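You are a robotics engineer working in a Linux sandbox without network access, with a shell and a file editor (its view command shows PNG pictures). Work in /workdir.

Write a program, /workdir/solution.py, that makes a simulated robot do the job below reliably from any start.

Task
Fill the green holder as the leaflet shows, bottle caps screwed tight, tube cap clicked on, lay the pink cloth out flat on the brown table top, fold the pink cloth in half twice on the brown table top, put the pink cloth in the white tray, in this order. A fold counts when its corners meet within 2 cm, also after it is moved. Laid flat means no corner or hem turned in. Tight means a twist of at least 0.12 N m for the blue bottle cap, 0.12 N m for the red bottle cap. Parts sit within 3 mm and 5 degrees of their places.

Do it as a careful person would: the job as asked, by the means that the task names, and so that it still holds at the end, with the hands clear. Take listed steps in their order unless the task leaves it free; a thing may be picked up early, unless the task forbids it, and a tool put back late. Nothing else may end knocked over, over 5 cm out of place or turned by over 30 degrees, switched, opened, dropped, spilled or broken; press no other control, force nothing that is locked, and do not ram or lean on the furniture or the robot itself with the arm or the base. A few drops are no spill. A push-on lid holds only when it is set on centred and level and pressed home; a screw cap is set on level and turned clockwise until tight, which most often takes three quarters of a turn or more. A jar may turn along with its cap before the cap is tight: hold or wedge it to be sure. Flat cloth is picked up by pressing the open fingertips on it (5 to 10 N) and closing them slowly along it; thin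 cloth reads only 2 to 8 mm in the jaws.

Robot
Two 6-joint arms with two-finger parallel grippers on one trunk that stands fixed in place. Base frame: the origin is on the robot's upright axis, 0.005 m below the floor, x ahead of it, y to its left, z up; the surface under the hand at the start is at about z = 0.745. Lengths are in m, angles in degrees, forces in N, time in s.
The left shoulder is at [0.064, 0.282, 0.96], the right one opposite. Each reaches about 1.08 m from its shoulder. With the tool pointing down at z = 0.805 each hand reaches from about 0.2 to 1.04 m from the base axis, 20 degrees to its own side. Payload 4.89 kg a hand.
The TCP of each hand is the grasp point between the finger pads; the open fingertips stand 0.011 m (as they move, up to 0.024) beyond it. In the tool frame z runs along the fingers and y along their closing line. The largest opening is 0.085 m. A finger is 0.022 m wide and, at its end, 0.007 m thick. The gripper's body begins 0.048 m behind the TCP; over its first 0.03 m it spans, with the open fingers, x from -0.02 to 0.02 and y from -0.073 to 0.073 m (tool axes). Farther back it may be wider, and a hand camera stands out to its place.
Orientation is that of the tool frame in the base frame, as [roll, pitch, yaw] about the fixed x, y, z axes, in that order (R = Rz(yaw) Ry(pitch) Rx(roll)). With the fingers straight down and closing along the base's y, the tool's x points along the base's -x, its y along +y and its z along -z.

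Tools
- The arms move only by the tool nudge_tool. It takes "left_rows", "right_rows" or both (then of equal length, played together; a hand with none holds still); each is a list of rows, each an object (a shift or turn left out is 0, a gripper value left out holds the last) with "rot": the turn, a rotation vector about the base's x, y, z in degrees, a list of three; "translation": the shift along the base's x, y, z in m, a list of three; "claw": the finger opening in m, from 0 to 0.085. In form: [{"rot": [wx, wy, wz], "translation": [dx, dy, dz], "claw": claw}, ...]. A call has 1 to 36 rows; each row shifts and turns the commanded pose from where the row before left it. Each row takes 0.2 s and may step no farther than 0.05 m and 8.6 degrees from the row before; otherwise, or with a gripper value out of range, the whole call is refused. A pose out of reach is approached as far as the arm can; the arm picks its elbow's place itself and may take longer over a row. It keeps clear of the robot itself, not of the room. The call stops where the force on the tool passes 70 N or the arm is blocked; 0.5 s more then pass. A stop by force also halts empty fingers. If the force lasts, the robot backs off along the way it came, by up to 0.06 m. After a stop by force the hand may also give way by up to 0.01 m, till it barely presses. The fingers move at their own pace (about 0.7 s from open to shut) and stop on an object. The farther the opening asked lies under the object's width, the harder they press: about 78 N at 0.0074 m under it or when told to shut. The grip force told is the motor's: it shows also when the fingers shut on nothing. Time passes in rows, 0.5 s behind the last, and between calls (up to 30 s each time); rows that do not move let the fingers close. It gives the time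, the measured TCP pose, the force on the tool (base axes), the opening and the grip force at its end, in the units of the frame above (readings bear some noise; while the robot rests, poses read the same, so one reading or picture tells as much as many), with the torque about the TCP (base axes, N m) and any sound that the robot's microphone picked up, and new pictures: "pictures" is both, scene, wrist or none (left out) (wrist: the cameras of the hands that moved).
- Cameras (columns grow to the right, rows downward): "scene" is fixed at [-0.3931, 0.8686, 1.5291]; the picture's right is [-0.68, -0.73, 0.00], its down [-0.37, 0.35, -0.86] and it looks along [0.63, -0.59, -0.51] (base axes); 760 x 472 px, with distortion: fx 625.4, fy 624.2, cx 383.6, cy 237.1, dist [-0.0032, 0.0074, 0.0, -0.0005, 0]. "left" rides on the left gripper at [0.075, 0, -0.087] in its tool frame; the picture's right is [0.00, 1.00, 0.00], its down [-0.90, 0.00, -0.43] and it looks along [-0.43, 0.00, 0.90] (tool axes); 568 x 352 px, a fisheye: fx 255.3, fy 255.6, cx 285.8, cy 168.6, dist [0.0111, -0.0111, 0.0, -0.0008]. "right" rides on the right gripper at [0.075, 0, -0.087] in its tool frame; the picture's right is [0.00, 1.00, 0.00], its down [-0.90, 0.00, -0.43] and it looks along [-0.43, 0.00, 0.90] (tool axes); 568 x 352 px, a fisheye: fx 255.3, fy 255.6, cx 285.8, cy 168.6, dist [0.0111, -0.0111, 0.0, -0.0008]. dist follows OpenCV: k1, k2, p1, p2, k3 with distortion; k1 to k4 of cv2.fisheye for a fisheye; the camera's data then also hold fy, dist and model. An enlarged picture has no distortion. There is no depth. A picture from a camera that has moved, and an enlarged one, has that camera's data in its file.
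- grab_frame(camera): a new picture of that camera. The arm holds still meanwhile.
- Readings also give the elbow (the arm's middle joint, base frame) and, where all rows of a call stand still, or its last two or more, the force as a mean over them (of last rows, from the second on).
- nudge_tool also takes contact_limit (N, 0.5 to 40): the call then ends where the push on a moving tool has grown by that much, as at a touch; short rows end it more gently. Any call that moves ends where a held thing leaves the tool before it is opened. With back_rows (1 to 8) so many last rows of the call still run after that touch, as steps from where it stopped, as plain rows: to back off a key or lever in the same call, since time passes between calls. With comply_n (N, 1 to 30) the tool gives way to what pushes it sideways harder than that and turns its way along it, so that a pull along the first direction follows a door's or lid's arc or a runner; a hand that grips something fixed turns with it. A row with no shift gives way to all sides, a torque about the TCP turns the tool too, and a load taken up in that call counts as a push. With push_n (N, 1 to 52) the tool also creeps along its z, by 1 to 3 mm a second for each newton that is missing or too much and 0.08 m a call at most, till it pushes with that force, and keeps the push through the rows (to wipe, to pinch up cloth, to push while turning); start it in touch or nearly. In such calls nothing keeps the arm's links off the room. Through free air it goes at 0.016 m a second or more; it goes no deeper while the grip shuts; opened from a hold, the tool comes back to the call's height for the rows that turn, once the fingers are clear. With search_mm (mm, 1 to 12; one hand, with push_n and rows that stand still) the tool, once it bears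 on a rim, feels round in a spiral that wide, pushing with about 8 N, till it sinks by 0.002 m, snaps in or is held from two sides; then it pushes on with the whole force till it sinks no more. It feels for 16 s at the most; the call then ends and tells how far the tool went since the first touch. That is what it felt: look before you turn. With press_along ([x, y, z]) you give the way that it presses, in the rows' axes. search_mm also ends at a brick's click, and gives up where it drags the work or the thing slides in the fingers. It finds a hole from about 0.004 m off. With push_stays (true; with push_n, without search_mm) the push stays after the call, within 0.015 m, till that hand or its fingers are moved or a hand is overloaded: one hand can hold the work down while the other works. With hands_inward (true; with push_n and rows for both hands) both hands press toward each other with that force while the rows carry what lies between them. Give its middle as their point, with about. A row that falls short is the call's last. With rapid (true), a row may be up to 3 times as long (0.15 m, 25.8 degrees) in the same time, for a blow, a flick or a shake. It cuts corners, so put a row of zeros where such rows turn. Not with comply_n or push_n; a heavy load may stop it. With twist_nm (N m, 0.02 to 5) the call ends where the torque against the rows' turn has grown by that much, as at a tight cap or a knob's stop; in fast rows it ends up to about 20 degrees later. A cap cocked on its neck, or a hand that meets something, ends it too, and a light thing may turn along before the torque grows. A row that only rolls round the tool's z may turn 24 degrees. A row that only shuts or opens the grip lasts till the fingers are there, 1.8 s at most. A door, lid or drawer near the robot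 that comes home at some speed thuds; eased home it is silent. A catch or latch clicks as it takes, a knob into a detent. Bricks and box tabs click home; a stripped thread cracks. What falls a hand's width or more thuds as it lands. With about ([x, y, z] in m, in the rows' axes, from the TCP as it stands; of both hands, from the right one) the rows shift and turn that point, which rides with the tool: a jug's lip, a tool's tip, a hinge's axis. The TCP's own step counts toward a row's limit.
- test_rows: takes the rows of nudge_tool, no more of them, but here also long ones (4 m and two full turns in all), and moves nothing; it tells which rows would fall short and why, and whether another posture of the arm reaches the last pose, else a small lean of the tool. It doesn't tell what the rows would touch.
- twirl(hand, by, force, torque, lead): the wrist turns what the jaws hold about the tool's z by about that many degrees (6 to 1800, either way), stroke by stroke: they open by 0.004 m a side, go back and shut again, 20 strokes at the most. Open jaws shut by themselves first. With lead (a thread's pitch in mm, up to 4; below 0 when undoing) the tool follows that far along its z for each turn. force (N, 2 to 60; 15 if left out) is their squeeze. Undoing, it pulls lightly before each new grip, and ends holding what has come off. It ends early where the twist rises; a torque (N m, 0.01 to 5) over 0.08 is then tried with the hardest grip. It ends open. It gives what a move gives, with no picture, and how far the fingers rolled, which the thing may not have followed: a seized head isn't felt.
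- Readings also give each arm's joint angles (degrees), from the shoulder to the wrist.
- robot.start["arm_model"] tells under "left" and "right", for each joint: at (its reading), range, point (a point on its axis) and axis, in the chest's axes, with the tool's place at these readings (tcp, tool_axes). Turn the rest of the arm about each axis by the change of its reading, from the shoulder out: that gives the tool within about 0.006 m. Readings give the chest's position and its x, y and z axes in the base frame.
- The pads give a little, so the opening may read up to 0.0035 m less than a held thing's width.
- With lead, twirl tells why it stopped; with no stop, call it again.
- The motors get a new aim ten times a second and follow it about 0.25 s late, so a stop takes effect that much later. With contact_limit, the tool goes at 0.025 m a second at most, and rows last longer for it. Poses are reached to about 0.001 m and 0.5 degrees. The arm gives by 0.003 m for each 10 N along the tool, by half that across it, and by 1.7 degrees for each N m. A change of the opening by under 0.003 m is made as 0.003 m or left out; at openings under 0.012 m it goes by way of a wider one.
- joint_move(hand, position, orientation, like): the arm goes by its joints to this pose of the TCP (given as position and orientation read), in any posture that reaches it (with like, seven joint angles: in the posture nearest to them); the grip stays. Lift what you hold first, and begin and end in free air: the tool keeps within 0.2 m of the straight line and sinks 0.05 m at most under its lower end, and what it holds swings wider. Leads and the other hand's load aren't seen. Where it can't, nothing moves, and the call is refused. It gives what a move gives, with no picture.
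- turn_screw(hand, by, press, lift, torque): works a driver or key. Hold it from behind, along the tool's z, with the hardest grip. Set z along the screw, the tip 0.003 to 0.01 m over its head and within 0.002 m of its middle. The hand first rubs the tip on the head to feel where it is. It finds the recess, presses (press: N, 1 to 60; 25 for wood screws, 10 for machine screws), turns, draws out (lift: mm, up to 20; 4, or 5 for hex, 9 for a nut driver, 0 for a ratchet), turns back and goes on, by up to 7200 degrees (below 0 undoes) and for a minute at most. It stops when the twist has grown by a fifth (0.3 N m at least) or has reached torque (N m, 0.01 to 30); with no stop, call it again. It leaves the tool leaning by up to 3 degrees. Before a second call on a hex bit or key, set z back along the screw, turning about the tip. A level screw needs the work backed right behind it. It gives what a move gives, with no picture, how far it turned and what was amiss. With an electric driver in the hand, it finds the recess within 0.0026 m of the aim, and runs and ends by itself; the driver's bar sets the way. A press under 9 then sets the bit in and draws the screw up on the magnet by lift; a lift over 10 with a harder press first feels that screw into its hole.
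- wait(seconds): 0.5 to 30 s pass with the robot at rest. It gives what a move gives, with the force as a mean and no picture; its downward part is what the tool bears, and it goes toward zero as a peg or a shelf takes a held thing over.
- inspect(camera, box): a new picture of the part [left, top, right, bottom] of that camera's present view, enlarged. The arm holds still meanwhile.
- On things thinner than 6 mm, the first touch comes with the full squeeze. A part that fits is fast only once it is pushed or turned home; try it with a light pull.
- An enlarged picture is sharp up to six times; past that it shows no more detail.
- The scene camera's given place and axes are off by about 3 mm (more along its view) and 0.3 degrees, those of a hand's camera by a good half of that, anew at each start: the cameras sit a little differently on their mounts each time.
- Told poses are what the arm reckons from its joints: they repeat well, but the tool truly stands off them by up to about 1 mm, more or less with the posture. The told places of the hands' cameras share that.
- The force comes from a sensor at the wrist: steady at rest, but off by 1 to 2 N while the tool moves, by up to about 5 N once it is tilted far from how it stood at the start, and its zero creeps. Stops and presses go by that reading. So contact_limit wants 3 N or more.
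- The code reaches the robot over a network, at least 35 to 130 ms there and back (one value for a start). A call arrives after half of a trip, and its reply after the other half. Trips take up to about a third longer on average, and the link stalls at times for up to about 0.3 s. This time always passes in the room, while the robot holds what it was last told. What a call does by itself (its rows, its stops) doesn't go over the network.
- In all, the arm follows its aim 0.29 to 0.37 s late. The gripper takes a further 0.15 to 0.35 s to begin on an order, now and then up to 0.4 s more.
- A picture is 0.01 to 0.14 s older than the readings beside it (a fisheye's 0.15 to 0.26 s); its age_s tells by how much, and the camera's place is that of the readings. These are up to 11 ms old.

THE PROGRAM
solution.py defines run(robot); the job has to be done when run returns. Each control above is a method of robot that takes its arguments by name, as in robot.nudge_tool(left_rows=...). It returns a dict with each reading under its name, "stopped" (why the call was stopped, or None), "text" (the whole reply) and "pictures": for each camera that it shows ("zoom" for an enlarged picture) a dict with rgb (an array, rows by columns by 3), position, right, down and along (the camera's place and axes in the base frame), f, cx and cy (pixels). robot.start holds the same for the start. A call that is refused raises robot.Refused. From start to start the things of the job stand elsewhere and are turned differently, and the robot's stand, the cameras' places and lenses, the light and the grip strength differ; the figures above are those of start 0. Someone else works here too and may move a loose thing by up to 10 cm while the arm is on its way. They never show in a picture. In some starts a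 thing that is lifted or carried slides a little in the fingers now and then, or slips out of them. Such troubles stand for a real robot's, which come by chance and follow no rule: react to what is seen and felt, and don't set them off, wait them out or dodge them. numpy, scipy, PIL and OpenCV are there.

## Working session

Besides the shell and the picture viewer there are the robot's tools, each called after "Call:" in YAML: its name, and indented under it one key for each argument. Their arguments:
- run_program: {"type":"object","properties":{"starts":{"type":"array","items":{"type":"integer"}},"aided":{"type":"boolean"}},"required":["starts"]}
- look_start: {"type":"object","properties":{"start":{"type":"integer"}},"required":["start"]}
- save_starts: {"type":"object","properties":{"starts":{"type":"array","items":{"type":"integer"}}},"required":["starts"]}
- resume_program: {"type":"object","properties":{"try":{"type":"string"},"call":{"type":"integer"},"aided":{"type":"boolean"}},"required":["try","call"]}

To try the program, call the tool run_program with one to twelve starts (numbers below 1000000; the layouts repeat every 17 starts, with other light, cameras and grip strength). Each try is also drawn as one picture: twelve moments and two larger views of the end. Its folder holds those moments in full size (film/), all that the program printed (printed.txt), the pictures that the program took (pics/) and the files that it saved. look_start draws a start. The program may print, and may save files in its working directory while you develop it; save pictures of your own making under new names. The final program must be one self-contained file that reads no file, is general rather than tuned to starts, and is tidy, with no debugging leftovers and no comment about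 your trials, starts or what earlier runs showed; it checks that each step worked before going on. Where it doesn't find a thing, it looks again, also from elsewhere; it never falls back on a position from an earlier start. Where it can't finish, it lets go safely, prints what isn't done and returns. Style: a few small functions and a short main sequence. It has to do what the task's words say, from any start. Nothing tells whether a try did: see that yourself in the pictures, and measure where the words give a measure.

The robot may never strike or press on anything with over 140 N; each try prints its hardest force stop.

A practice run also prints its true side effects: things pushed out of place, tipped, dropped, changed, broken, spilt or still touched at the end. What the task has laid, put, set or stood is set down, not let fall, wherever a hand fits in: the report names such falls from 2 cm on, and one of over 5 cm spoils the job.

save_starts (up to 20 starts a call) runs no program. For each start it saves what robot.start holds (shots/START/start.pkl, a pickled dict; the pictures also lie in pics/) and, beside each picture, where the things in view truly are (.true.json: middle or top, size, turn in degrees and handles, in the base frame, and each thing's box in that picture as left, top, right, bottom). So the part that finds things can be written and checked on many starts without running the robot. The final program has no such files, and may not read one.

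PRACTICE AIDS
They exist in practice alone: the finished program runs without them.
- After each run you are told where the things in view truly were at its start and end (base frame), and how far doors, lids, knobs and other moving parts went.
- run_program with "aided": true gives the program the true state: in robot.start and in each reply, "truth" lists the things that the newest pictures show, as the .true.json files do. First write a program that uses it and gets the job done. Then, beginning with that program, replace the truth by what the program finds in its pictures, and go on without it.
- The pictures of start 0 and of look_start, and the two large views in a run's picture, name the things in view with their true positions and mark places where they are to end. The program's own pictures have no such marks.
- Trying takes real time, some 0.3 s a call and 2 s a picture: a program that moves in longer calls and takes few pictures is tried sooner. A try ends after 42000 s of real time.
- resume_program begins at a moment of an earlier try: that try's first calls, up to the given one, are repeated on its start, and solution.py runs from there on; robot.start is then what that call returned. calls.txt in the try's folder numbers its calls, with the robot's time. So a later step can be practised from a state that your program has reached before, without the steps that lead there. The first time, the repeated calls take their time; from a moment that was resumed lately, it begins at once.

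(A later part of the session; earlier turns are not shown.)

View /workdir/m.png

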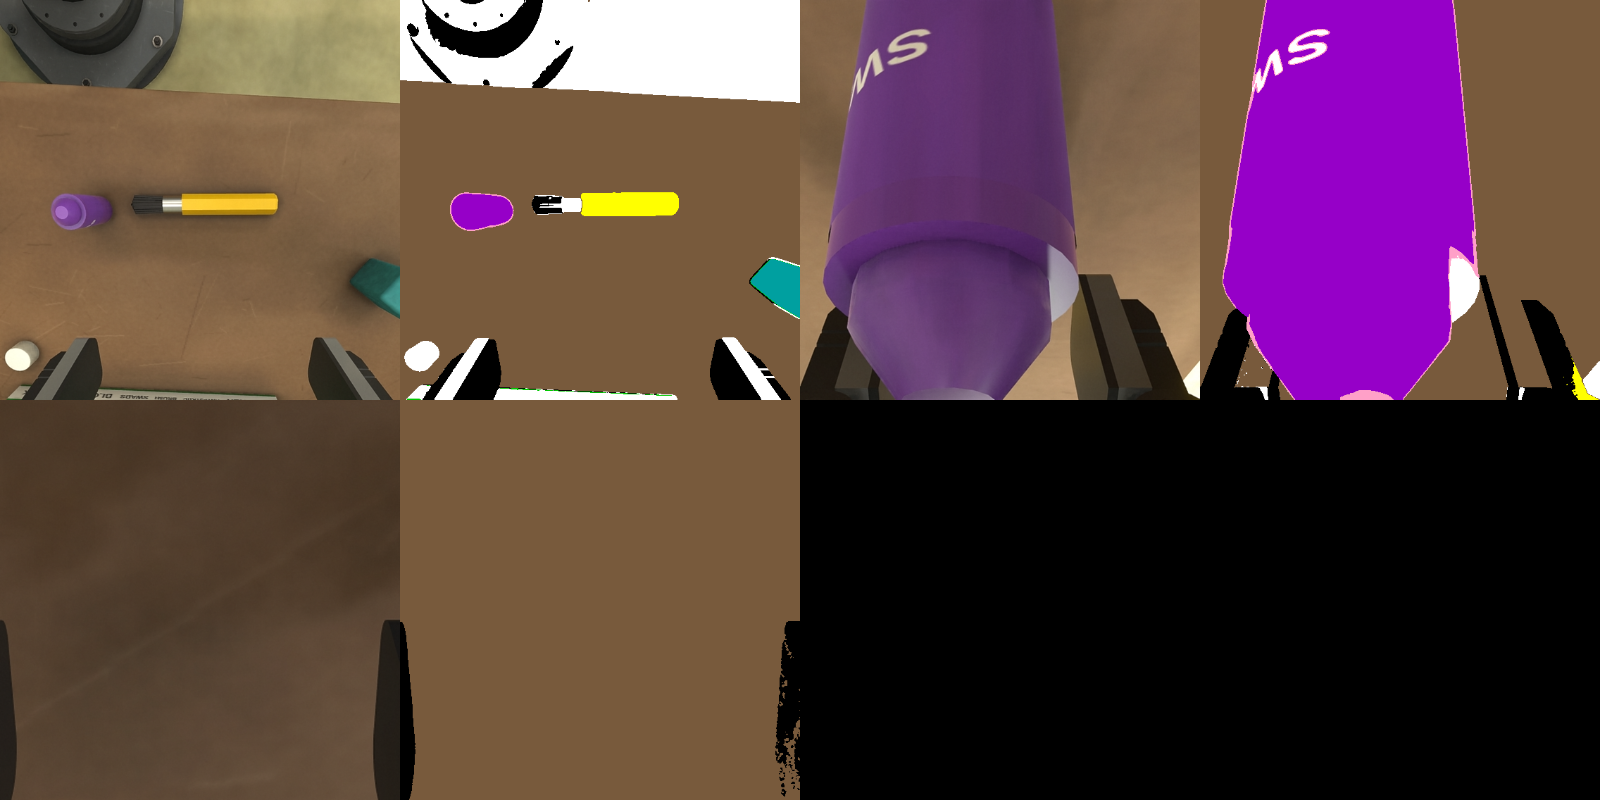

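```bash
cd /workdir; wc -l src/*.py exp/*.py; cat src/10_motion.py
```

```text
  207 src/10_motion.py
   99 src/20_vision.py
  134 src/30_fit.py
  214 src/40_scene.py
  339 src/50_kit.py
   66 src/60_cloth.py
   38 exp/cl.py
   49 exp/dbg.py
   23 exp/e1.py
   18 exp/e2.py
   30 exp/e3.py
   20 exp/e4.py
   24 exp/e5.py
   21 exp/e6.py
   19 exp/e7.py
    9 exp/e8.py
   46 exp/k0.py
   84 exp/lib0.py
    5 exp/zz.py
 1445 total
"""Fill the wiping-kit holder, then spread the pink cloth, fold it twice and lay it in the tray."""
import functools
import itertools
from dataclasses import dataclass

import cv2
import numpy as np
from scipy import ndimage
from scipy.optimize import least_squares
from scipy.spatial import ConvexHull, KDTree
from scipy.spatial.transform import Rotation

HANDS = ("left", "right")
X, Y, Z = np.eye(3)
DOWN = np.diag([-1.0, 1.0, -1.0])
OPEN = 0.085


class Trouble(Exception):
    """A step did not work out."""


# ---------------------------------------------------------------- geometry

def unit(v):
    v = np.asarray(v, float)
    return v / np.maximum(np.linalg.norm(v, axis=-1, keepdims=True), 1e-12)


def norm(v):
    return np.linalg.norm(v, axis=-1)


def turn(axis, degrees):
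    return Rotation.from_rotvec(unit(axis) * np.radians(degrees)).as_matrix()


def rotvec(matrix):
    return Rotation.from_matrix(matrix).as_rotvec(degrees=True)


def heading(v):
    return np.degrees(np.arctan2(v[1], v[0]))


def level(degrees):
    return np.array([np.cos(np.radians(degrees)), np.sin(np.radians(degrees)), 0.0])


def wrap(degrees, period=360):
    return (degrees + period / 2) % period - period / 2


def at_height(point, z):
    return np.array([point[0], point[1], z])


class Pose:
    """A rigid frame: position p and rotation matrix R."""

    def __init__(self, p=(0, 0, 0), R=None):
        self.p = np.array(p, float)
        self.R = np.eye(3) if R is None else np.array(R, float)

    def __matmul__(self, other):
        return Pose(self(other.p), self.R @ other.R)

    def __call__(self, points):
        return np.asarray(points, float) @ self.R.T + self.p

    def inv(self):
        return Pose(-self.p @ self.R, self.R.T)

    def shifted(self, by):
        return Pose(self.p + by, self.R)

    def varied(self, step):
        """Shifted by step[:3] and turned about its origin by the rotation vector step[3:]."""
        return Pose(self.p + step[:3], Rotation.from_rotvec(step[3:]).as_matrix() @ self.R)

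    def toward(self, other, share):
        spin = Rotation.from_matrix(other.R @ self.R.T).as_rotvec()
        return self.varied(np.r_[other.p - self.p, spin] * share)


def hand_down(point, camera_side, lean=0.0):
    """Fingers down at a point, the camera toward a heading; lean tips the wrist away from the camera."""
    return Pose(point, turn(Z, camera_side + 180) @ turn(Y, lean) @ DOWN)


# ---------------------------------------------------------------- arms

class Arm:
    """Closed-form reach and wrist roll of one arm, with the elbow up."""

    def __init__(self, model, chest):
        points, axes = np.array(model["point"]) + chest, np.array(model["axis"])
        gap = lambda a, b, axis: norm(np.cross(b - a, unit(axis)))
        self.base = at_height(points[0], points[1][2])
        self.longest = gap(points[1], points[3], axes[1]) + gap(points[3], points[4], axes[1])
        self.offset = (points[5] - self.base) @ unit(axes[1])
        self.wrist = gap(points[5], points[6], axes[6])
        self.flange = gap(points[5], model["tcp"] + chest, axes[5])

    def wrist_axis(self, p, along):
        centre = p - self.flange * along - self.base
        out = heading(centre) - np.degrees(np.arcsin(np.clip(self.offset / norm(centre[:2]), -1, 1)))
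        axis = np.cross(along, level(out + 90))
        knuckle = centre - self.wrist * unit(axis)
        return axis, np.hypot(knuckle @ level(out), knuckle[2])

    def roll(self, pose):
        back = -self.wrist_axis(pose.p, pose.R[:, 2])[0]
        return np.degrees(np.arctan2(np.cross(back, pose.R[:, 0]) @ pose.R[:, 2], back @ pose.R[:, 0]))

    def reaches(self, pose, spare=0.006):
        axis, span = self.wrist_axis(pose.p, pose.R[:, 2])
        return 0.25 < span < self.longest - spare and norm(axis) > 0.35 and abs(self.roll(pose)) < 171

    def between(self, start, end, share):
        """A pose on the way from start to end that keeps the wrist roll inside its range."""
        p = start.p + (end.p - start.p) * share
        along = unit(start.R[:, 2] * (1 - share) + end.R[:, 2] * share)
        roll = self.roll(start) * (1 - share) + self.roll(end) * share
        x = turn(along, roll) @ -unit(self.wrist_axis(p, along)[0])
        return Pose(p, np.c_[x, np.cross(along, x), along])


def resample(paths, step, degrees):
    """Spread rows evenly over dense paths (one per hand), so that no row is longer than asked."""
    lengths = [[max(norm(b.p - a.p) / step, norm(rotvec(b.R @ a.R.T)) / degrees)
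                for a, b in zip(path, path[1:])] for path in paths.values()]
    run = np.r_[0, np.cumsum(np.max(lengths, axis=0) + 1e-9)]
    marks = np.interp(np.linspace(0, run[-1], int(np.ceil(run[-1])) + 1), run, np.arange(len(run)))
    index = np.minimum(marks.astype(int), len(run) - 2)
    return {hand: [path[i].toward(path[i + 1], mark - i) for i, mark in zip(index, marks)]
            for hand, path in paths.items()}


class Rig:
    """The robot with its latest readings, and moves given as poses."""

    def __init__(self, robot):
        self.robot = robot
        self.reading = dict(robot.start)
        chest = np.array(robot.start["chest position"])
        self.arm = {hand: Arm(robot.start["arm_model"][hand], chest) for hand in HANDS}
        self.mount, self.browns, self.heard = {hand: Pose() for hand in HANDS}, {}, ""

    def call(self, control, **arguments):
        reply = getattr(self.robot, control)(**arguments)
        self.reading.update(reply)
        self.heard += str(reply.get("heard", ""))
        return reply

    def pose(self, hand):
        angles = self.reading[hand + "_orientation"]
        return Pose(self.reading[hand + "_position"], Rotation.from_euler("xyz", angles, degrees=True).as_matrix())

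    def width(self, hand):
        return self.reading[hand + "_gripper_width"]

    def force(self, hand):
        return np.array(self.reading[hand + "_wrist_force"])

    def rows(self, rows, **options):
        """Play rows for one or both hands; tells why they were stopped, or None."""
        for first in range(0, max(map(len, rows.values())), 36):
            part = {hand + "_rows": each[first:first + 36] for hand, each in rows.items()}
            stopped = self.call("nudge_tool", **part, **options)["stopped"]
            if stopped:
                return stopped
        return None

    def follow(self, paths, step=0.045, degrees=8.0, claw=None, rest=0, **options):
        """Run the hands together through dense lists of poses, from where they stand."""
        paths = resample({hand: [self.pose(hand)] + list(path) for hand, path in paths.items()}, step, degrees)
        rows = {hand: [{"translation": (b.p - a.p).tolist(), "rot": rotvec(b.R @ a.R.T).tolist()}
                       for a, b in zip(path, path[1:])] + [{}] * rest for hand, path in paths.items()}
        if claw is not None:
            for each in rows.values():
                each[0]["claw"] = float(min(claw, OPEN))
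        return self.rows(rows, **options)

    def route(self, hand, *stops):
        legs = zip((self.pose(hand),) + stops, stops)
        return [self.arm[hand].between(a, b, share) for a, b in legs for share in np.linspace(0, 1, 13)[1:]]

    def move(self, hand, *stops, **options):
        return self.follow({hand: self.route(hand, *stops)}, **options)

    def move_both(self, stops, **options):
        return self.follow({hand: self.route(hand, *each) for hand, each in stops.items()}, **options)

    def shift(self, hand, by, **options):
        return self.follow({hand: [self.pose(hand).shifted(by)]}, **options)

    def settle(self, hand, goal):
        """Take up what is left between the hand and its goal."""
        for _ in range(3):
            now = self.pose(hand)
            if norm(goal.p - now.p) < 0.0004 and norm(rotvec(goal.R @ now.R.T)) < 0.35:
                break
            self.follow({hand: [goal]})

    def grip(self, hands, width, **options):
        return self.rows({hand: [{"claw": float(np.clip(width, 0, OPEN))}] for hand in hands}, **options)
```

```bash
cd /workdir; cat src/20_vision.py src/30_fit.py
```

```text
# ---------------------------------------------------------------- pictures

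# Hues as (log red/green, log blue/green), counted from the hue of the brown table top; shade deepens them.
HUES = {"brown": [(0, 0), (-0.04, 0.06)], "white": [(-0.22, 0.24), (-0.17, 0.13), (-0.28, 0.08)],
        "pink": [(0.03, 0.32), (0.1, 0.23)], "yellow": [(-0.06, -0.55), (0, -1.1)], "orange": [(0.48, -0.62), (0.5, -1.0)],
        "red": [(0.5, 0.2), (0.85, -0.15), (0.92, -0.55)], "purple": [(0.08, 0.7), (0.33, 1.05)],
        "blue": [(-0.52, 0.65), (-0.7, 0.85)], "teal": [(-0.83, 0.28)], "green": [(-0.55, -0.05), (-0.95, -0.3)]}
COLOURS = list(HUES) + ["black"]
CAMERA = Pose([0.075, 0, -0.087], np.c_[Y, unit([-0.9026, 0, -0.4305]), unit([-0.4305, 0, 0.9026])])
FREE_VIEW = 17.0


class View:
    """An enlarged (distortion-free) picture of a hand camera, with the colour of each pixel."""

    def __init__(self, rig, hand, picture):
        self.mount, self.hand = rig.mount, hand
        self.tool, self.opening = rig.pose(hand), rig.width(hand)
        axes = np.c_[picture["right"], picture["down"], picture["along"]]
        self.told = Pose(picture["position"], Rotation.from_matrix(axes).as_matrix())
        self.f, self.middle = picture["f"], np.array([picture["cx"], picture["cy"]])
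        self.rgb = np.asarray(picture["rgb"], np.float32)
        self.shape = self.rgb.shape[:2]
        self.hidden = shadow(self, self.tool, fingers(self.opening))
        self.classify(rig.browns)

    @property
    def camera(self):
        return self.told @ self.mount[self.hand]

    def classify(self, browns):
        logs = np.log(cv2.GaussianBlur(self.rgb, (0, 0), 1.0) + 4)
        tones = np.dstack([logs[..., [0, 2]] - logs[..., [1]], logs.mean(axis=2)])
        some = tones[::4, ::4][self.hidden[::4, ::4] == 0]
        brown = browns.get(self.hand, np.array([0.2, -0.28, 4.5]))
        for reach in (0.1, 0.08) if self.hand in browns else (0.2, 0.14, 0.1, 0.08):
            near = (norm(some[:, :2] - brown[:2]) < reach) & (some[:, 2] > 3.7)
            if near.mean() > 0.06:
                brown = np.median(some[near], axis=0)
        if near.mean() > 0.35:
            browns[self.hand] = brown
        self.hue, self.light = np.float32(tones - brown)[..., :2], tones[..., 2] - brown[2]
        gaps = [np.min([norm(self.hue - np.float32(hue)) for hue in hues], axis=0) for hues in HUES.values()]
        self.colours = np.argmin(gaps, axis=0)
        dark = self.light < np.where(self.mask("white"), -0.55, -1.0)
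        self.colours[dark & self.mask("brown", "white", "pink")] = COLOURS.index("black")

    def mask(self, *names):
        return np.isin(self.colours, [COLOURS.index(name) for name in names])

    def pixels(self, points):
        local = self.camera.inv()(points)
        return local[..., :2] / np.maximum(local[..., 2:], 1e-3) * self.f + self.middle

    def on_plane(self, pixels, z):
        camera = self.camera
        rays = np.c_[(np.reshape(pixels, (-1, 2)) - self.middle) / self.f, np.ones(np.size(pixels) // 2)] @ camera.R.T
        return camera.p + rays * (z - camera.p[2]) / np.minimum(rays[:, 2:], -0.02)

    def holds(self, pixels, margin=2):
        return np.all((pixels >= margin) & (pixels < np.array(self.shape[::-1]) - 1 - margin), axis=-1)


def picture(rig, hand, points):
    """An enlarged picture that takes in the given points, as far as the camera sees them."""
    lens = rig.robot.start["pictures"][hand]
    local = (rig.pose(hand) @ CAMERA).inv()(points)
    angle = np.minimum(np.arctan2(norm(local[:, :2]), local[:, 2]), 1.0)
    spots = unit(local[:, :2]) * angle[:, None] * lens["f"] + [lens["cx"], lens["cy"]]
    size = np.array(lens["rgb"].shape[1::-1])
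    low = np.clip(spots.min(axis=0), 0, size - 60)
    high = np.clip(spots.max(axis=0), low + 60, size)
    reply = rig.call("inspect", camera=hand, box=[int(v) for v in (*low, *high)])
    return View(rig, hand, reply["pictures"]["zoom"])


def ring(centre, radius):
    return np.array([centre + radius * level(angle) for angle in range(0, 360, 30)])


def viewpoint(arm, target, height, side=180.0):
    """A reachable hand pose whose camera sees the target, clear of the fingers, from about overhead."""
    for back in np.arange(0, 0.6, 0.02):
        eye = target + height * Z + back * unit(at_height(arm.base - target, 0))
        along = unit(target - eye)
        right = unit(np.cross(along, level(side)))
        pose = Pose(eye, turn(right, -FREE_VIEW) @ np.c_[right, np.cross(along, right), along]) @ CAMERA.inv()
        if arm.reaches(pose):
            return pose
    raise Trouble("a place to look at is out of reach")


def outlines(mask, least):
    """Outer contours of the mask's patches of at least so many pixels, the largest first."""
    found = cv2.findContours(mask.astype(np.uint8), cv2.RETR_EXTERNAL, cv2.CHAIN_APPROX_NONE)[0]
    found = sorted(found, key=cv2.contourArea, reverse=True)
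    return [each[:, 0].astype(float) for each in found if cv2.contourArea(each) >= least]


# ---------------------------------------------------------------- fitting shapes to pictures

def solid(sections, offset=(0, 0, 0)):
    """Corner points of a convex body from its sections: (z, half x, half y, corner radius), in mm."""
    c, s, _ = np.array([level(angle) for angle in np.arange(5.625, 360, 11.25)]).T
    rings = [np.c_[np.sign(c) * (a - r) + r * c, np.sign(s) * (b - r) + r * s, np.full(len(c), z)]
             for z, a, b, r in sections]
    return np.concatenate(rings) / 1000 + offset


def shadow(view, pose, solids):
    """The pixels that the solids cover."""
    mask = np.zeros(view.shape, np.uint8)
    for corners in solids:
        hull = cv2.convexHull(np.int32(np.clip(view.pixels(pose(corners)), -4000, 4000) * 16))
        cv2.fillConvexPoly(mask, hull, 1, shift=4)
    return mask


def around(loop, spots, step):
    """Points round a closed loop, evenly spread by its spots, each with a second one a little farther on."""
    run = np.r_[0, np.cumsum(norm(spots - np.roll(spots, -1, axis=0)))]
    marks = np.arange(step / 2, run[-1] - step / 4, step)
    return np.stack([np.stack([np.interp(at, run, np.r_[axis, axis[0]]) for axis in loop.T], axis=1)
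                     for at in (marks, marks + step / 4)], axis=1)


def silhouette(view, pose, solids):
    """The solids' common outline in a view, clockwise, as pairs of points in their own frame."""
    inside, pairs = cv2.erode(shadow(view, pose, solids), np.ones((5, 5), np.uint8)), []
    for corners in solids:
        spots = np.float32(view.pixels(pose(corners)))
        order = cv2.convexHull(spots, returnPoints=False)[:, 0]
        pairs.append(around(corners[order], spots[order], max(2.0, cv2.arcLength(spots[order], True) / 150)))
    pairs = np.concatenate(pairs)
    return pairs[sample(inside, view.pixels(pose(pairs)))[:, 0] == 0]


def sample(image, spots):
    return cv2.remap(np.float32(image), *np.float32(spots).transpose(2, 0, 1), cv2.INTER_LINEAR,
                     borderMode=cv2.BORDER_REPLICATE)


def edges(view, mask, spots, normals, reach):
    """How far along each normal the mask ends at an edge of the picture; nan where it does not."""
    steps = np.arange(-reach - 3, reach + 3.01, 0.25)
    lines = spots[:, None] + normals[:, None] * steps[:, None]
    leaving = -ndimage.gaussian_filter1d(sample(mask, lines), 8, axis=1, order=1) * 20
    contrast = norm(ndimage.gaussian_filter1d(sample(np.sqrt(view.rgb), lines), 3, axis=1, order=1))
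    score = (leaving > 0.5) * (abs(steps) <= reach) * contrast ** 0.5 / (1 + (steps / reach) ** 2)
    return np.where(score.max(axis=1) > 0, steps[score.argmax(axis=1)], np.nan)


def fit(view, mask, outline, pose, freedom, hidden=0, reach=0.005):
    """Shift and turn a shape till its outline lies on the mask's edges; gives the pose and the share that agrees.

    freedom tells how far it may go along (m) and about (degrees) x, y and z; hidden pixels do not count.
    """
    scale = np.r_[freedom[:3], np.radians(freedom[3:])]
    placed = lambda u: pose.varied(u * scale)
    hidden = cv2.dilate(np.zeros(view.shape, np.uint8) | hidden, np.ones((7, 7), np.uint8))
    u, grain = np.zeros(6), norm(pose.p - view.camera.p) / view.f
    for span in np.maximum(np.array([reach, reach * 0.6, 0.0015, 0.001]) / grain, 2.5):
        pairs = outline(placed(u))
        spots = view.pixels(placed(u)(pairs))
        shown = view.holds(spots[:, 0], 4) & (sample(hidden, spots)[:, 0] == 0) if len(pairs) else []
        if np.sum(shown) < 12:
            return pose, 0.0
        points, spots = pairs[shown, 0], spots[shown]
        normals = unit(spots[:, 1] - spots[:, 0])[:, ::-1] * (1, -1)
        goals = spots[:, 0] + normals * edges(view, mask, spots[:, 0], normals, span)[:, None]
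        misses = lambda u: np.sum((view.pixels(placed(u)(points)) - goals) * normals, axis=1)
        costs = lambda u: np.r_[np.nan_to_num(np.arcsinh(misses(u) / max(span / 5, 0.5))), u]
        u = least_squares(costs, u, max_nfev=12).x
    return placed(u), np.sum(abs(misses(u)) < max(1.4, 0.0009 / grain)) / max(len(points), len(pairs) / 4)


# ---------------------------------------------------------------- the hand's own shape

def fingertip(opening):
    """How far the fingertips stand beyond the TCP."""
    return np.sqrt(0.0571 ** 2 - (opening / 2 - 0.0054) ** 2) - 0.0324


def both_fingers(sections, opening, outward):
    return [solid(sections, (0, side * (opening / 2 + outward), fingertip(opening))) for side in (1, -1)]


@functools.cache
def pads(opening):
    return both_fingers([(z, half, 3.2, 0) for z, half in ((-37, 11), (-4, 11), (-1.2, 9.8), (0, 7))], opening, 0.0032)


def fingers(opening):
    """Pads, finger backs, links and palm, in the tool frame."""
    links = [np.array([(x, side * y, z) for x in (-half, half)]) for side in (1, -1) for half, y, z in (
        (0.016, opening / 2, fingertip(opening) - 0.038), (0.016, opening / 2 + 0.014, fingertip(opening) - 0.038),
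        (0.012, opening / 2 + 0.034, fingertip(opening) - 0.046), (0.014, 0.075, -0.075), (0.02, 0.01, -0.085))]
    return (pads(opening) + both_fingers([(-38, 8, 4, 0), (-13, 8, 4, 0), (-7, 5, 3, 0)], opening, 0.010)
            + [np.concatenate(links[:5]), np.concatenate(links[5:]), solid([(-100, 20, 45, 0), (-48, 20, 15, 0)])])


@functools.cache
def hand_points(opening):
    """Points spread over the whole hand with its wrist and camera, in the tool frame."""
    rest = [solid([(-260, 45, 45, 45), (-100, 38, 38, 38)]), solid([(-125, 80, 18, 0), (-83, 80, 18, 0)], (0.022, 0, 0))]
    return np.concatenate([spread(corners) for corners in fingers(opening) + rest])


def spread(corners):
    """Points all over the surface of a convex body."""
    shares = np.array([(a, b, 12 - a - b) for a in range(13) for b in range(13 - a)]) / 12
    points = (shares @ corners[ConvexHull(corners).simplices]).reshape(-1, 3)
    grid = np.clip(np.ptp(corners, axis=0).max() / 12, 0.003, 0.012)
    return np.r_[np.unique(corners, axis=0), points[np.unique(np.round(points / grid), axis=0, return_index=True)[1]]]


def calibrate(rig, hand):
    """Correct the told place of a hand's camera by where it sees its own fingertips."""
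    tool, opening = rig.pose(hand), rig.width(hand)
    view = picture(rig, hand, tool(np.concatenate(pads(opening + 0.015) + pads(opening - 0.025))))

    def outline(pose):
        pairs = silhouette(view, pose, pads(opening))
        _, aside, along = pairs[:, 0].T
        return pairs[((abs(aside) < opening / 2 + 0.003) | (along > fingertip(opening) - 0.006)) & (along > -0.015)]

    dark = view.mask("black") | view.mask("white") & (view.light < 0.1)
    seen, share = fit(view, dark, outline, tool, (0.003, 0.003, 0.003, 0, 0, 0))
    if share > 0.7:
        rig.mount[hand] = view.told.inv() @ view.camera.shifted(tool.p - seen.p)
    return share > 0.7
```

```bash
cd /workdir; cat src/40_scene.py
```

```text
# ---------------------------------------------------------------- the things and the holder

def turned(*profile):
    """Sections of a round body from (z, radius) pairs."""
    return [(z, r, r, r) for z, r in profile]


def rounded(a, b, height, r):
    """Sections of a box with rounded edges."""
    steps = ((0, 1), (0.3 * r, 0.3), (r, 0), (height - r, 0), (height - 0.3 * r, 0.3), (height, 1))
    return [(z, a - r * inset, b - r * inset, r * (1 - inset) + 0.1) for z, inset in steps]


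def distance_to(sections, points):
    """About how far points (in the body's frame) are outside a body."""
    z, *sizes = np.array(sections, float).T / 1000
    a, b, r = (np.interp(points[:, 2], z, size) for size in sizes)
    corner = abs(points[:, :2]) - np.c_[a - r, b - r]
    out = np.c_[norm(np.maximum(corner, 0)) + np.minimum(corner.max(axis=1), 0) - r,
                np.maximum(z[0] - points[:, 2], points[:, 2] - z[-1])]
    return norm(np.maximum(out, 0)) + np.minimum(out.max(axis=1), 0)


class Thing:
    """A loose part: convex bodies round its z axis, from its foot up, and where it was seen last.

    It is held at the height hold, squeezed by give (mm). A dark end is not fitted; it only tells how the thing lies.
    """

    def __init__(self, name, colours, bodies, hold, dark_end=None, give=4):
        self.name, self.colours, self.hold, self.give = name, colours, hold / 1000, give / 1000
        self.bodies, self.dark_end = bodies + [dark_end] * bool(dark_end), dark_end
        self.solids = [solid(body) for body in bodies]
        self.corners = np.concatenate([solid(body) for body in self.bodies])
        self.points = np.concatenate([spread(solid(body)) for body in self.bodies])
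        self.half = np.array(bodies[0])[:, 1:3].max(axis=0) / 1000
        self.round, self.height = np.ptp(self.half) < 0.002, self.corners[:, 2].max()
        self.pose, self.trust, self.home = None, 0.0, False

    @property
    def upright(self):
        return self.pose.R[2, 2] > 0.97

    @property
    def middle(self):
        return self.pose(Z * self.height / 2)

    def mask(self, view):
        return cv2.morphologyEx(np.uint8(view.mask(*self.colours)), cv2.MORPH_CLOSE, np.ones((3, 3), np.uint8))

    def fit(self, view, pose, freedom):
        return fit(view, self.mask(view), lambda at: silhouette(view, at, self.solids), pose, freedom, view.hidden)

    def rests(self):
        """The ways it can lie on a level surface: for each face, its poses all the way round."""
        for R in [np.eye(3), turn(X, 90)] + [turn(Y, 90)] * (not self.round):
            yaws = [0] if self.round and R[2, 2] > 0.5 else range(0, 360, 12)
            yield [Pose(Z * -np.min(self.corners @ R[2]), turn(Z, yaw) @ R) for yaw in yaws]

    def laid_over(self, view, hull, pose):
        """A pose shifted to lie under a patch of a picture, and how well the two overlap."""
        seen = np.concatenate(self.solids)
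        for _ in range(3):
            drawn = cv2.convexHull(np.float32(view.pixels(pose(seen))))
            middles = view.on_plane([middle_of(hull), middle_of(drawn)], pose(seen)[:, 2].mean())
            pose = pose.shifted(middles[0] - middles[1])
        both = cv2.intersectConvexConvex(hull, drawn)[0]
        overlap = both / (cv2.contourArea(hull) + cv2.contourArea(drawn) - both)
        return pose, overlap * self.end_seen(view, pose)

    def shows(self, view, pose, *colours):
        """How much of its place in a picture has one of the colours."""
        place = cv2.erode(shadow(view, pose, self.solids), np.ones((3, 3), np.uint8)) > 0
        return view.mask(*colours)[place].sum() / max(place.sum(), 1)

    def sighting(self, view, guess):
        """The fitted pose on the table, and how far outline and colours bear it out."""
        pose, share = self.fit(view, guess, ANY_PLACE)
        tint = self.shows(view, pose, *self.colours) ** 0.5 * min(1, self.shows(view, pose, self.colours[0]) / 0.35)
        whole = view.holds(view.pixels(pose(np.concatenate(self.solids)))).mean()
        return pose, share * tint * whole * self.end_seen(view, pose) * (1 if self.dark_end or pose.R[2, 2] > 0.9 else 0.9)

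    def end_seen(self, view, pose):
        """A factor from 0.75 to 1 for how well a dark end shows where this pose puts it."""
        if not self.dark_end:
            return 1.0
        spots = view.pixels(pose(np.outer(np.linspace(0.72, 0.92, 6) * self.height, Z)))
        return 0.75 + 0.25 * np.mean((sample(view.light, spots[None]) < -0.4) & view.holds(spots))


def make_things():
    neck = [turned((61.5, 7.5), (70.5, 7.5), (74.5, 3.6)), turned((74, 3.7), (81, 1.9))]
    screw_cap = [turned((0, 11.3), (19.3, 11.3), (22.7, 9.6))]
    return {thing.name: thing for thing in (
        Thing("cleaner bottle", ("white", "blue", "teal"), [rounded(19, 12, 62, 4)] + neck, 47),
        Thing("anti-static bottle", ("white", "red", "orange"), [rounded(15, 11, 62, 4)] + neck, 47),
        Thing("block", ("teal",), [rounded(14, 20, 52.4, 3)], 39, give=9),
        Thing("blower", ("orange",), [turned((0, 11), (7, 16.6), (20, 18.3), (34, 19), (46, 17.6), (53, 12.6), (61, 4.5))],
              38, turned((61, 4.2), (92, 1.8)), give=8),
        Thing("tube", ("purple",), [turned((0, 11), (61, 11)), turned((61, 8.4), (66, 7.8), (72, 3.4))], 48),
        Thing("brush", ("yellow",), [[(0, 6.2, 5.4, 4), (2, 8, 7, 5.5), (75, 8, 7, 5.5)]], 64, turned((75, 6.5), (115, 7.5))),
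        Thing("blue cap", ("blue",), screw_cap, 14),
        Thing("red cap", ("red",), screw_cap, 14),
        Thing("tube cap", ("white",), [turned((0, 11.4), (15.8, 11.4))], 13))}


# The holder's frame lies in the middle of its top, with the labelled front toward -x.
HOLDER = [(-26, 31, 126, 0), (0, 31, 126, 0)]
POCKETS = {"cleaner bottle": (98, 12.7, 19.7, 0), "anti-static bottle": (52, 11.7, 15.7, 0),
           "brush": (18, 8.7, 8.7, 8.7), "tube": (-12, 11.7, 11.7, 11.7),
           "blower": (-54, 19.7, 19.7, 19.7), "block": (-101, 20.7, 14.7, 0)}
POCKET_DEPTH = 0.022
TABLE_FROM_HOLDER = Pose([0.059, -0.315, -0.026])
LEAFLET_FROM = 0.02
ANY_PLACE = (0.01, 0.01, 0, 0, 0, 10)


def holder_rims():
    loops = [solid(HOLDER[1:])[::-1]] + [solid([(0, *size)], Y * y / 1000) for y, *size in POCKETS.values()]
    return np.concatenate([around(loop, loop, 0.002) for loop in loops])


def fit_holder(view, pose, freedom, hidden=0, reach=0.005):
    green = view.mask("green")
    top = green & (view.light > np.percentile(view.light[green], 75) - 0.4) if green.any() else green
    rims = holder_rims()
    rims = rims[view.holds(view.pixels(pose(rims[:, 0])))]
    return fit(view, top, lambda _: rims, pose, freedom, view.hidden | hidden, reach)


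def find_holder(view, height):
    """The holder's pose, from the green patch that its rims fit best; None if there is none."""
    found = []
    for patch in outlines(view.mask("green"), 800)[:3]:
        middle, sides, angle = cv2.minAreaRect(np.float32(view.on_plane(patch, height)[:, :2]))
        for yaw in np.array([0, 180]) + angle + 90 * (sides[0] > sides[1]):
            guess = Pose(at_height(middle, height), turn(Z, yaw))
            found.append(fit_holder(view, guess, (0.01, 0.01, 0.015, 0, 0, 3), reach=0.012))
    pose, share = max(found, key=lambda each: each[1], default=(None, 0))
    return pose if share > 0.55 else None


class Scene:
    """What is known of the table: its frame, the holder, the things and the cloth."""

    def __init__(self, holder):
        self.holder, self.table = holder, holder @ TABLE_FROM_HOLDER
        self.z = self.table.p[2]
        self.things, self.cloth = make_things(), np.empty((0, 3))

    def known(self, but=None):
        return [thing for thing in self.things.values() if thing.pose and thing is not but]

    def covered(self, view, things):
        return shadow(view, Pose(), [thing.pose(solid(body)) for thing in things for body in thing.bodies])

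    def bare(self, view):
        """The pixels that show the table top in front of the leaflet, without the holder and what it holds."""
        area = [self.table([x, y, 0]) for x in (-0.338, LEAFLET_FROM) for y in (-0.22, 0.588)]
        taken = shadow(view, self.holder, [solid(HOLDER)]) | self.covered(view, [t for t in self.known() if t.home])
        return shadow(view, Pose(), [np.array(area)]) & ~taken

    def guesses(self, view, thing):
        """Resting poses that might explain a patch of the thing's colours."""
        mask = cv2.morphologyEx(thing.mask(view) & self.bare(view), cv2.MORPH_OPEN, np.ones((3, 3), np.uint8))
        for patch in outlines(mask, (0.012 * view.f / (view.camera.p[2] - self.z)) ** 2):
            hull, spot = cv2.convexHull(np.float32(patch)), view.on_plane(patch.mean(axis=0), self.z)[0]
            for rests in thing.rests():
                laid = sorted((thing.laid_over(view, hull, rest.shifted(spot)) for rest in rests), key=lambda g: -g[1])
                yield from (pose for pose, overlap in laid[:3] if overlap > 0.5)

    def update(self, view):
        """Give each loose thing the place that a view, or else an earlier one, bears out best."""
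        loose, sightings = [thing for thing in self.things.values() if not thing.home], []
        for thing in loose:
            guesses, thing.trust = list(self.guesses(view, thing)), thing.trust * 0.8
            if thing.pose and view.holds(view.pixels(thing.pose(thing.corners)), 8).all():
                guesses, thing.trust = guesses + [thing.pose], 0.0
                if thing.shows(view, thing.pose, "brown") > 0.5:
                    thing.pose = None
            sightings += [(*thing.sighting(view, guess), thing) for guess in guesses]
        for pose, trust, thing in sorted(sightings, key=lambda sighting: -sighting[1]):
            middle = pose(Z * thing.height / 2)
            rivals = [thing] + [other for other in loose if other.pose and norm((other.middle - middle)[:2]) < 0.019]
            if trust > max(0.6, *(rival.trust for rival in rivals)):
                for rival in rivals:
                    rival.pose, rival.trust = None, 0.0
                thing.pose, thing.trust = pose, trust
        self.note_cloth(view)

    def note_cloth(self, view):
        pink = cv2.erode(np.uint8(view.mask("pink")) & self.bare(view), np.ones((7, 7), np.uint8))
        points = view.on_plane(np.argwhere(pink[::5, ::5])[:, ::-1] * 5, self.z + 0.01)
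        self.cloth = np.r_[self.cloth[~view.holds(view.pixels(self.cloth))], points]

    def clearance(self, points, but=None):
        """How near points come to the holder, the leaflet and the things; the cloth may be brushed."""
        low = points[points[:, 2] < self.z + 0.15]
        x, y, z = self.table.inv()(points).T
        gaps = [np.maximum.reduce([LEAFLET_FROM + 0.4 * z - x, -0.12 - y, z - 0.28]).min()]
        for pose, bodies in [(self.holder, [HOLDER])] + [(each.pose, each.bodies) for each in self.known(but)]:
            near = pose.inv()(low[norm(low - pose.p) < 0.16])
            gaps += [distance_to(body, near).min() for body in bodies if len(near)]
        lowest = low[low[:, 2] < self.z + 0.025]
        if len(lowest) and len(self.cloth):
            gaps.append(0.002 + KDTree(self.cloth[:, :2]).query(lowest[:, :2])[0].min() / 2)
        return min(gaps)


def middle_of(polygon):
    moments = cv2.moments(polygon)
    return np.array([moments["m10"], moments["m01"]]) / max(moments["m00"], 1e-9)
```

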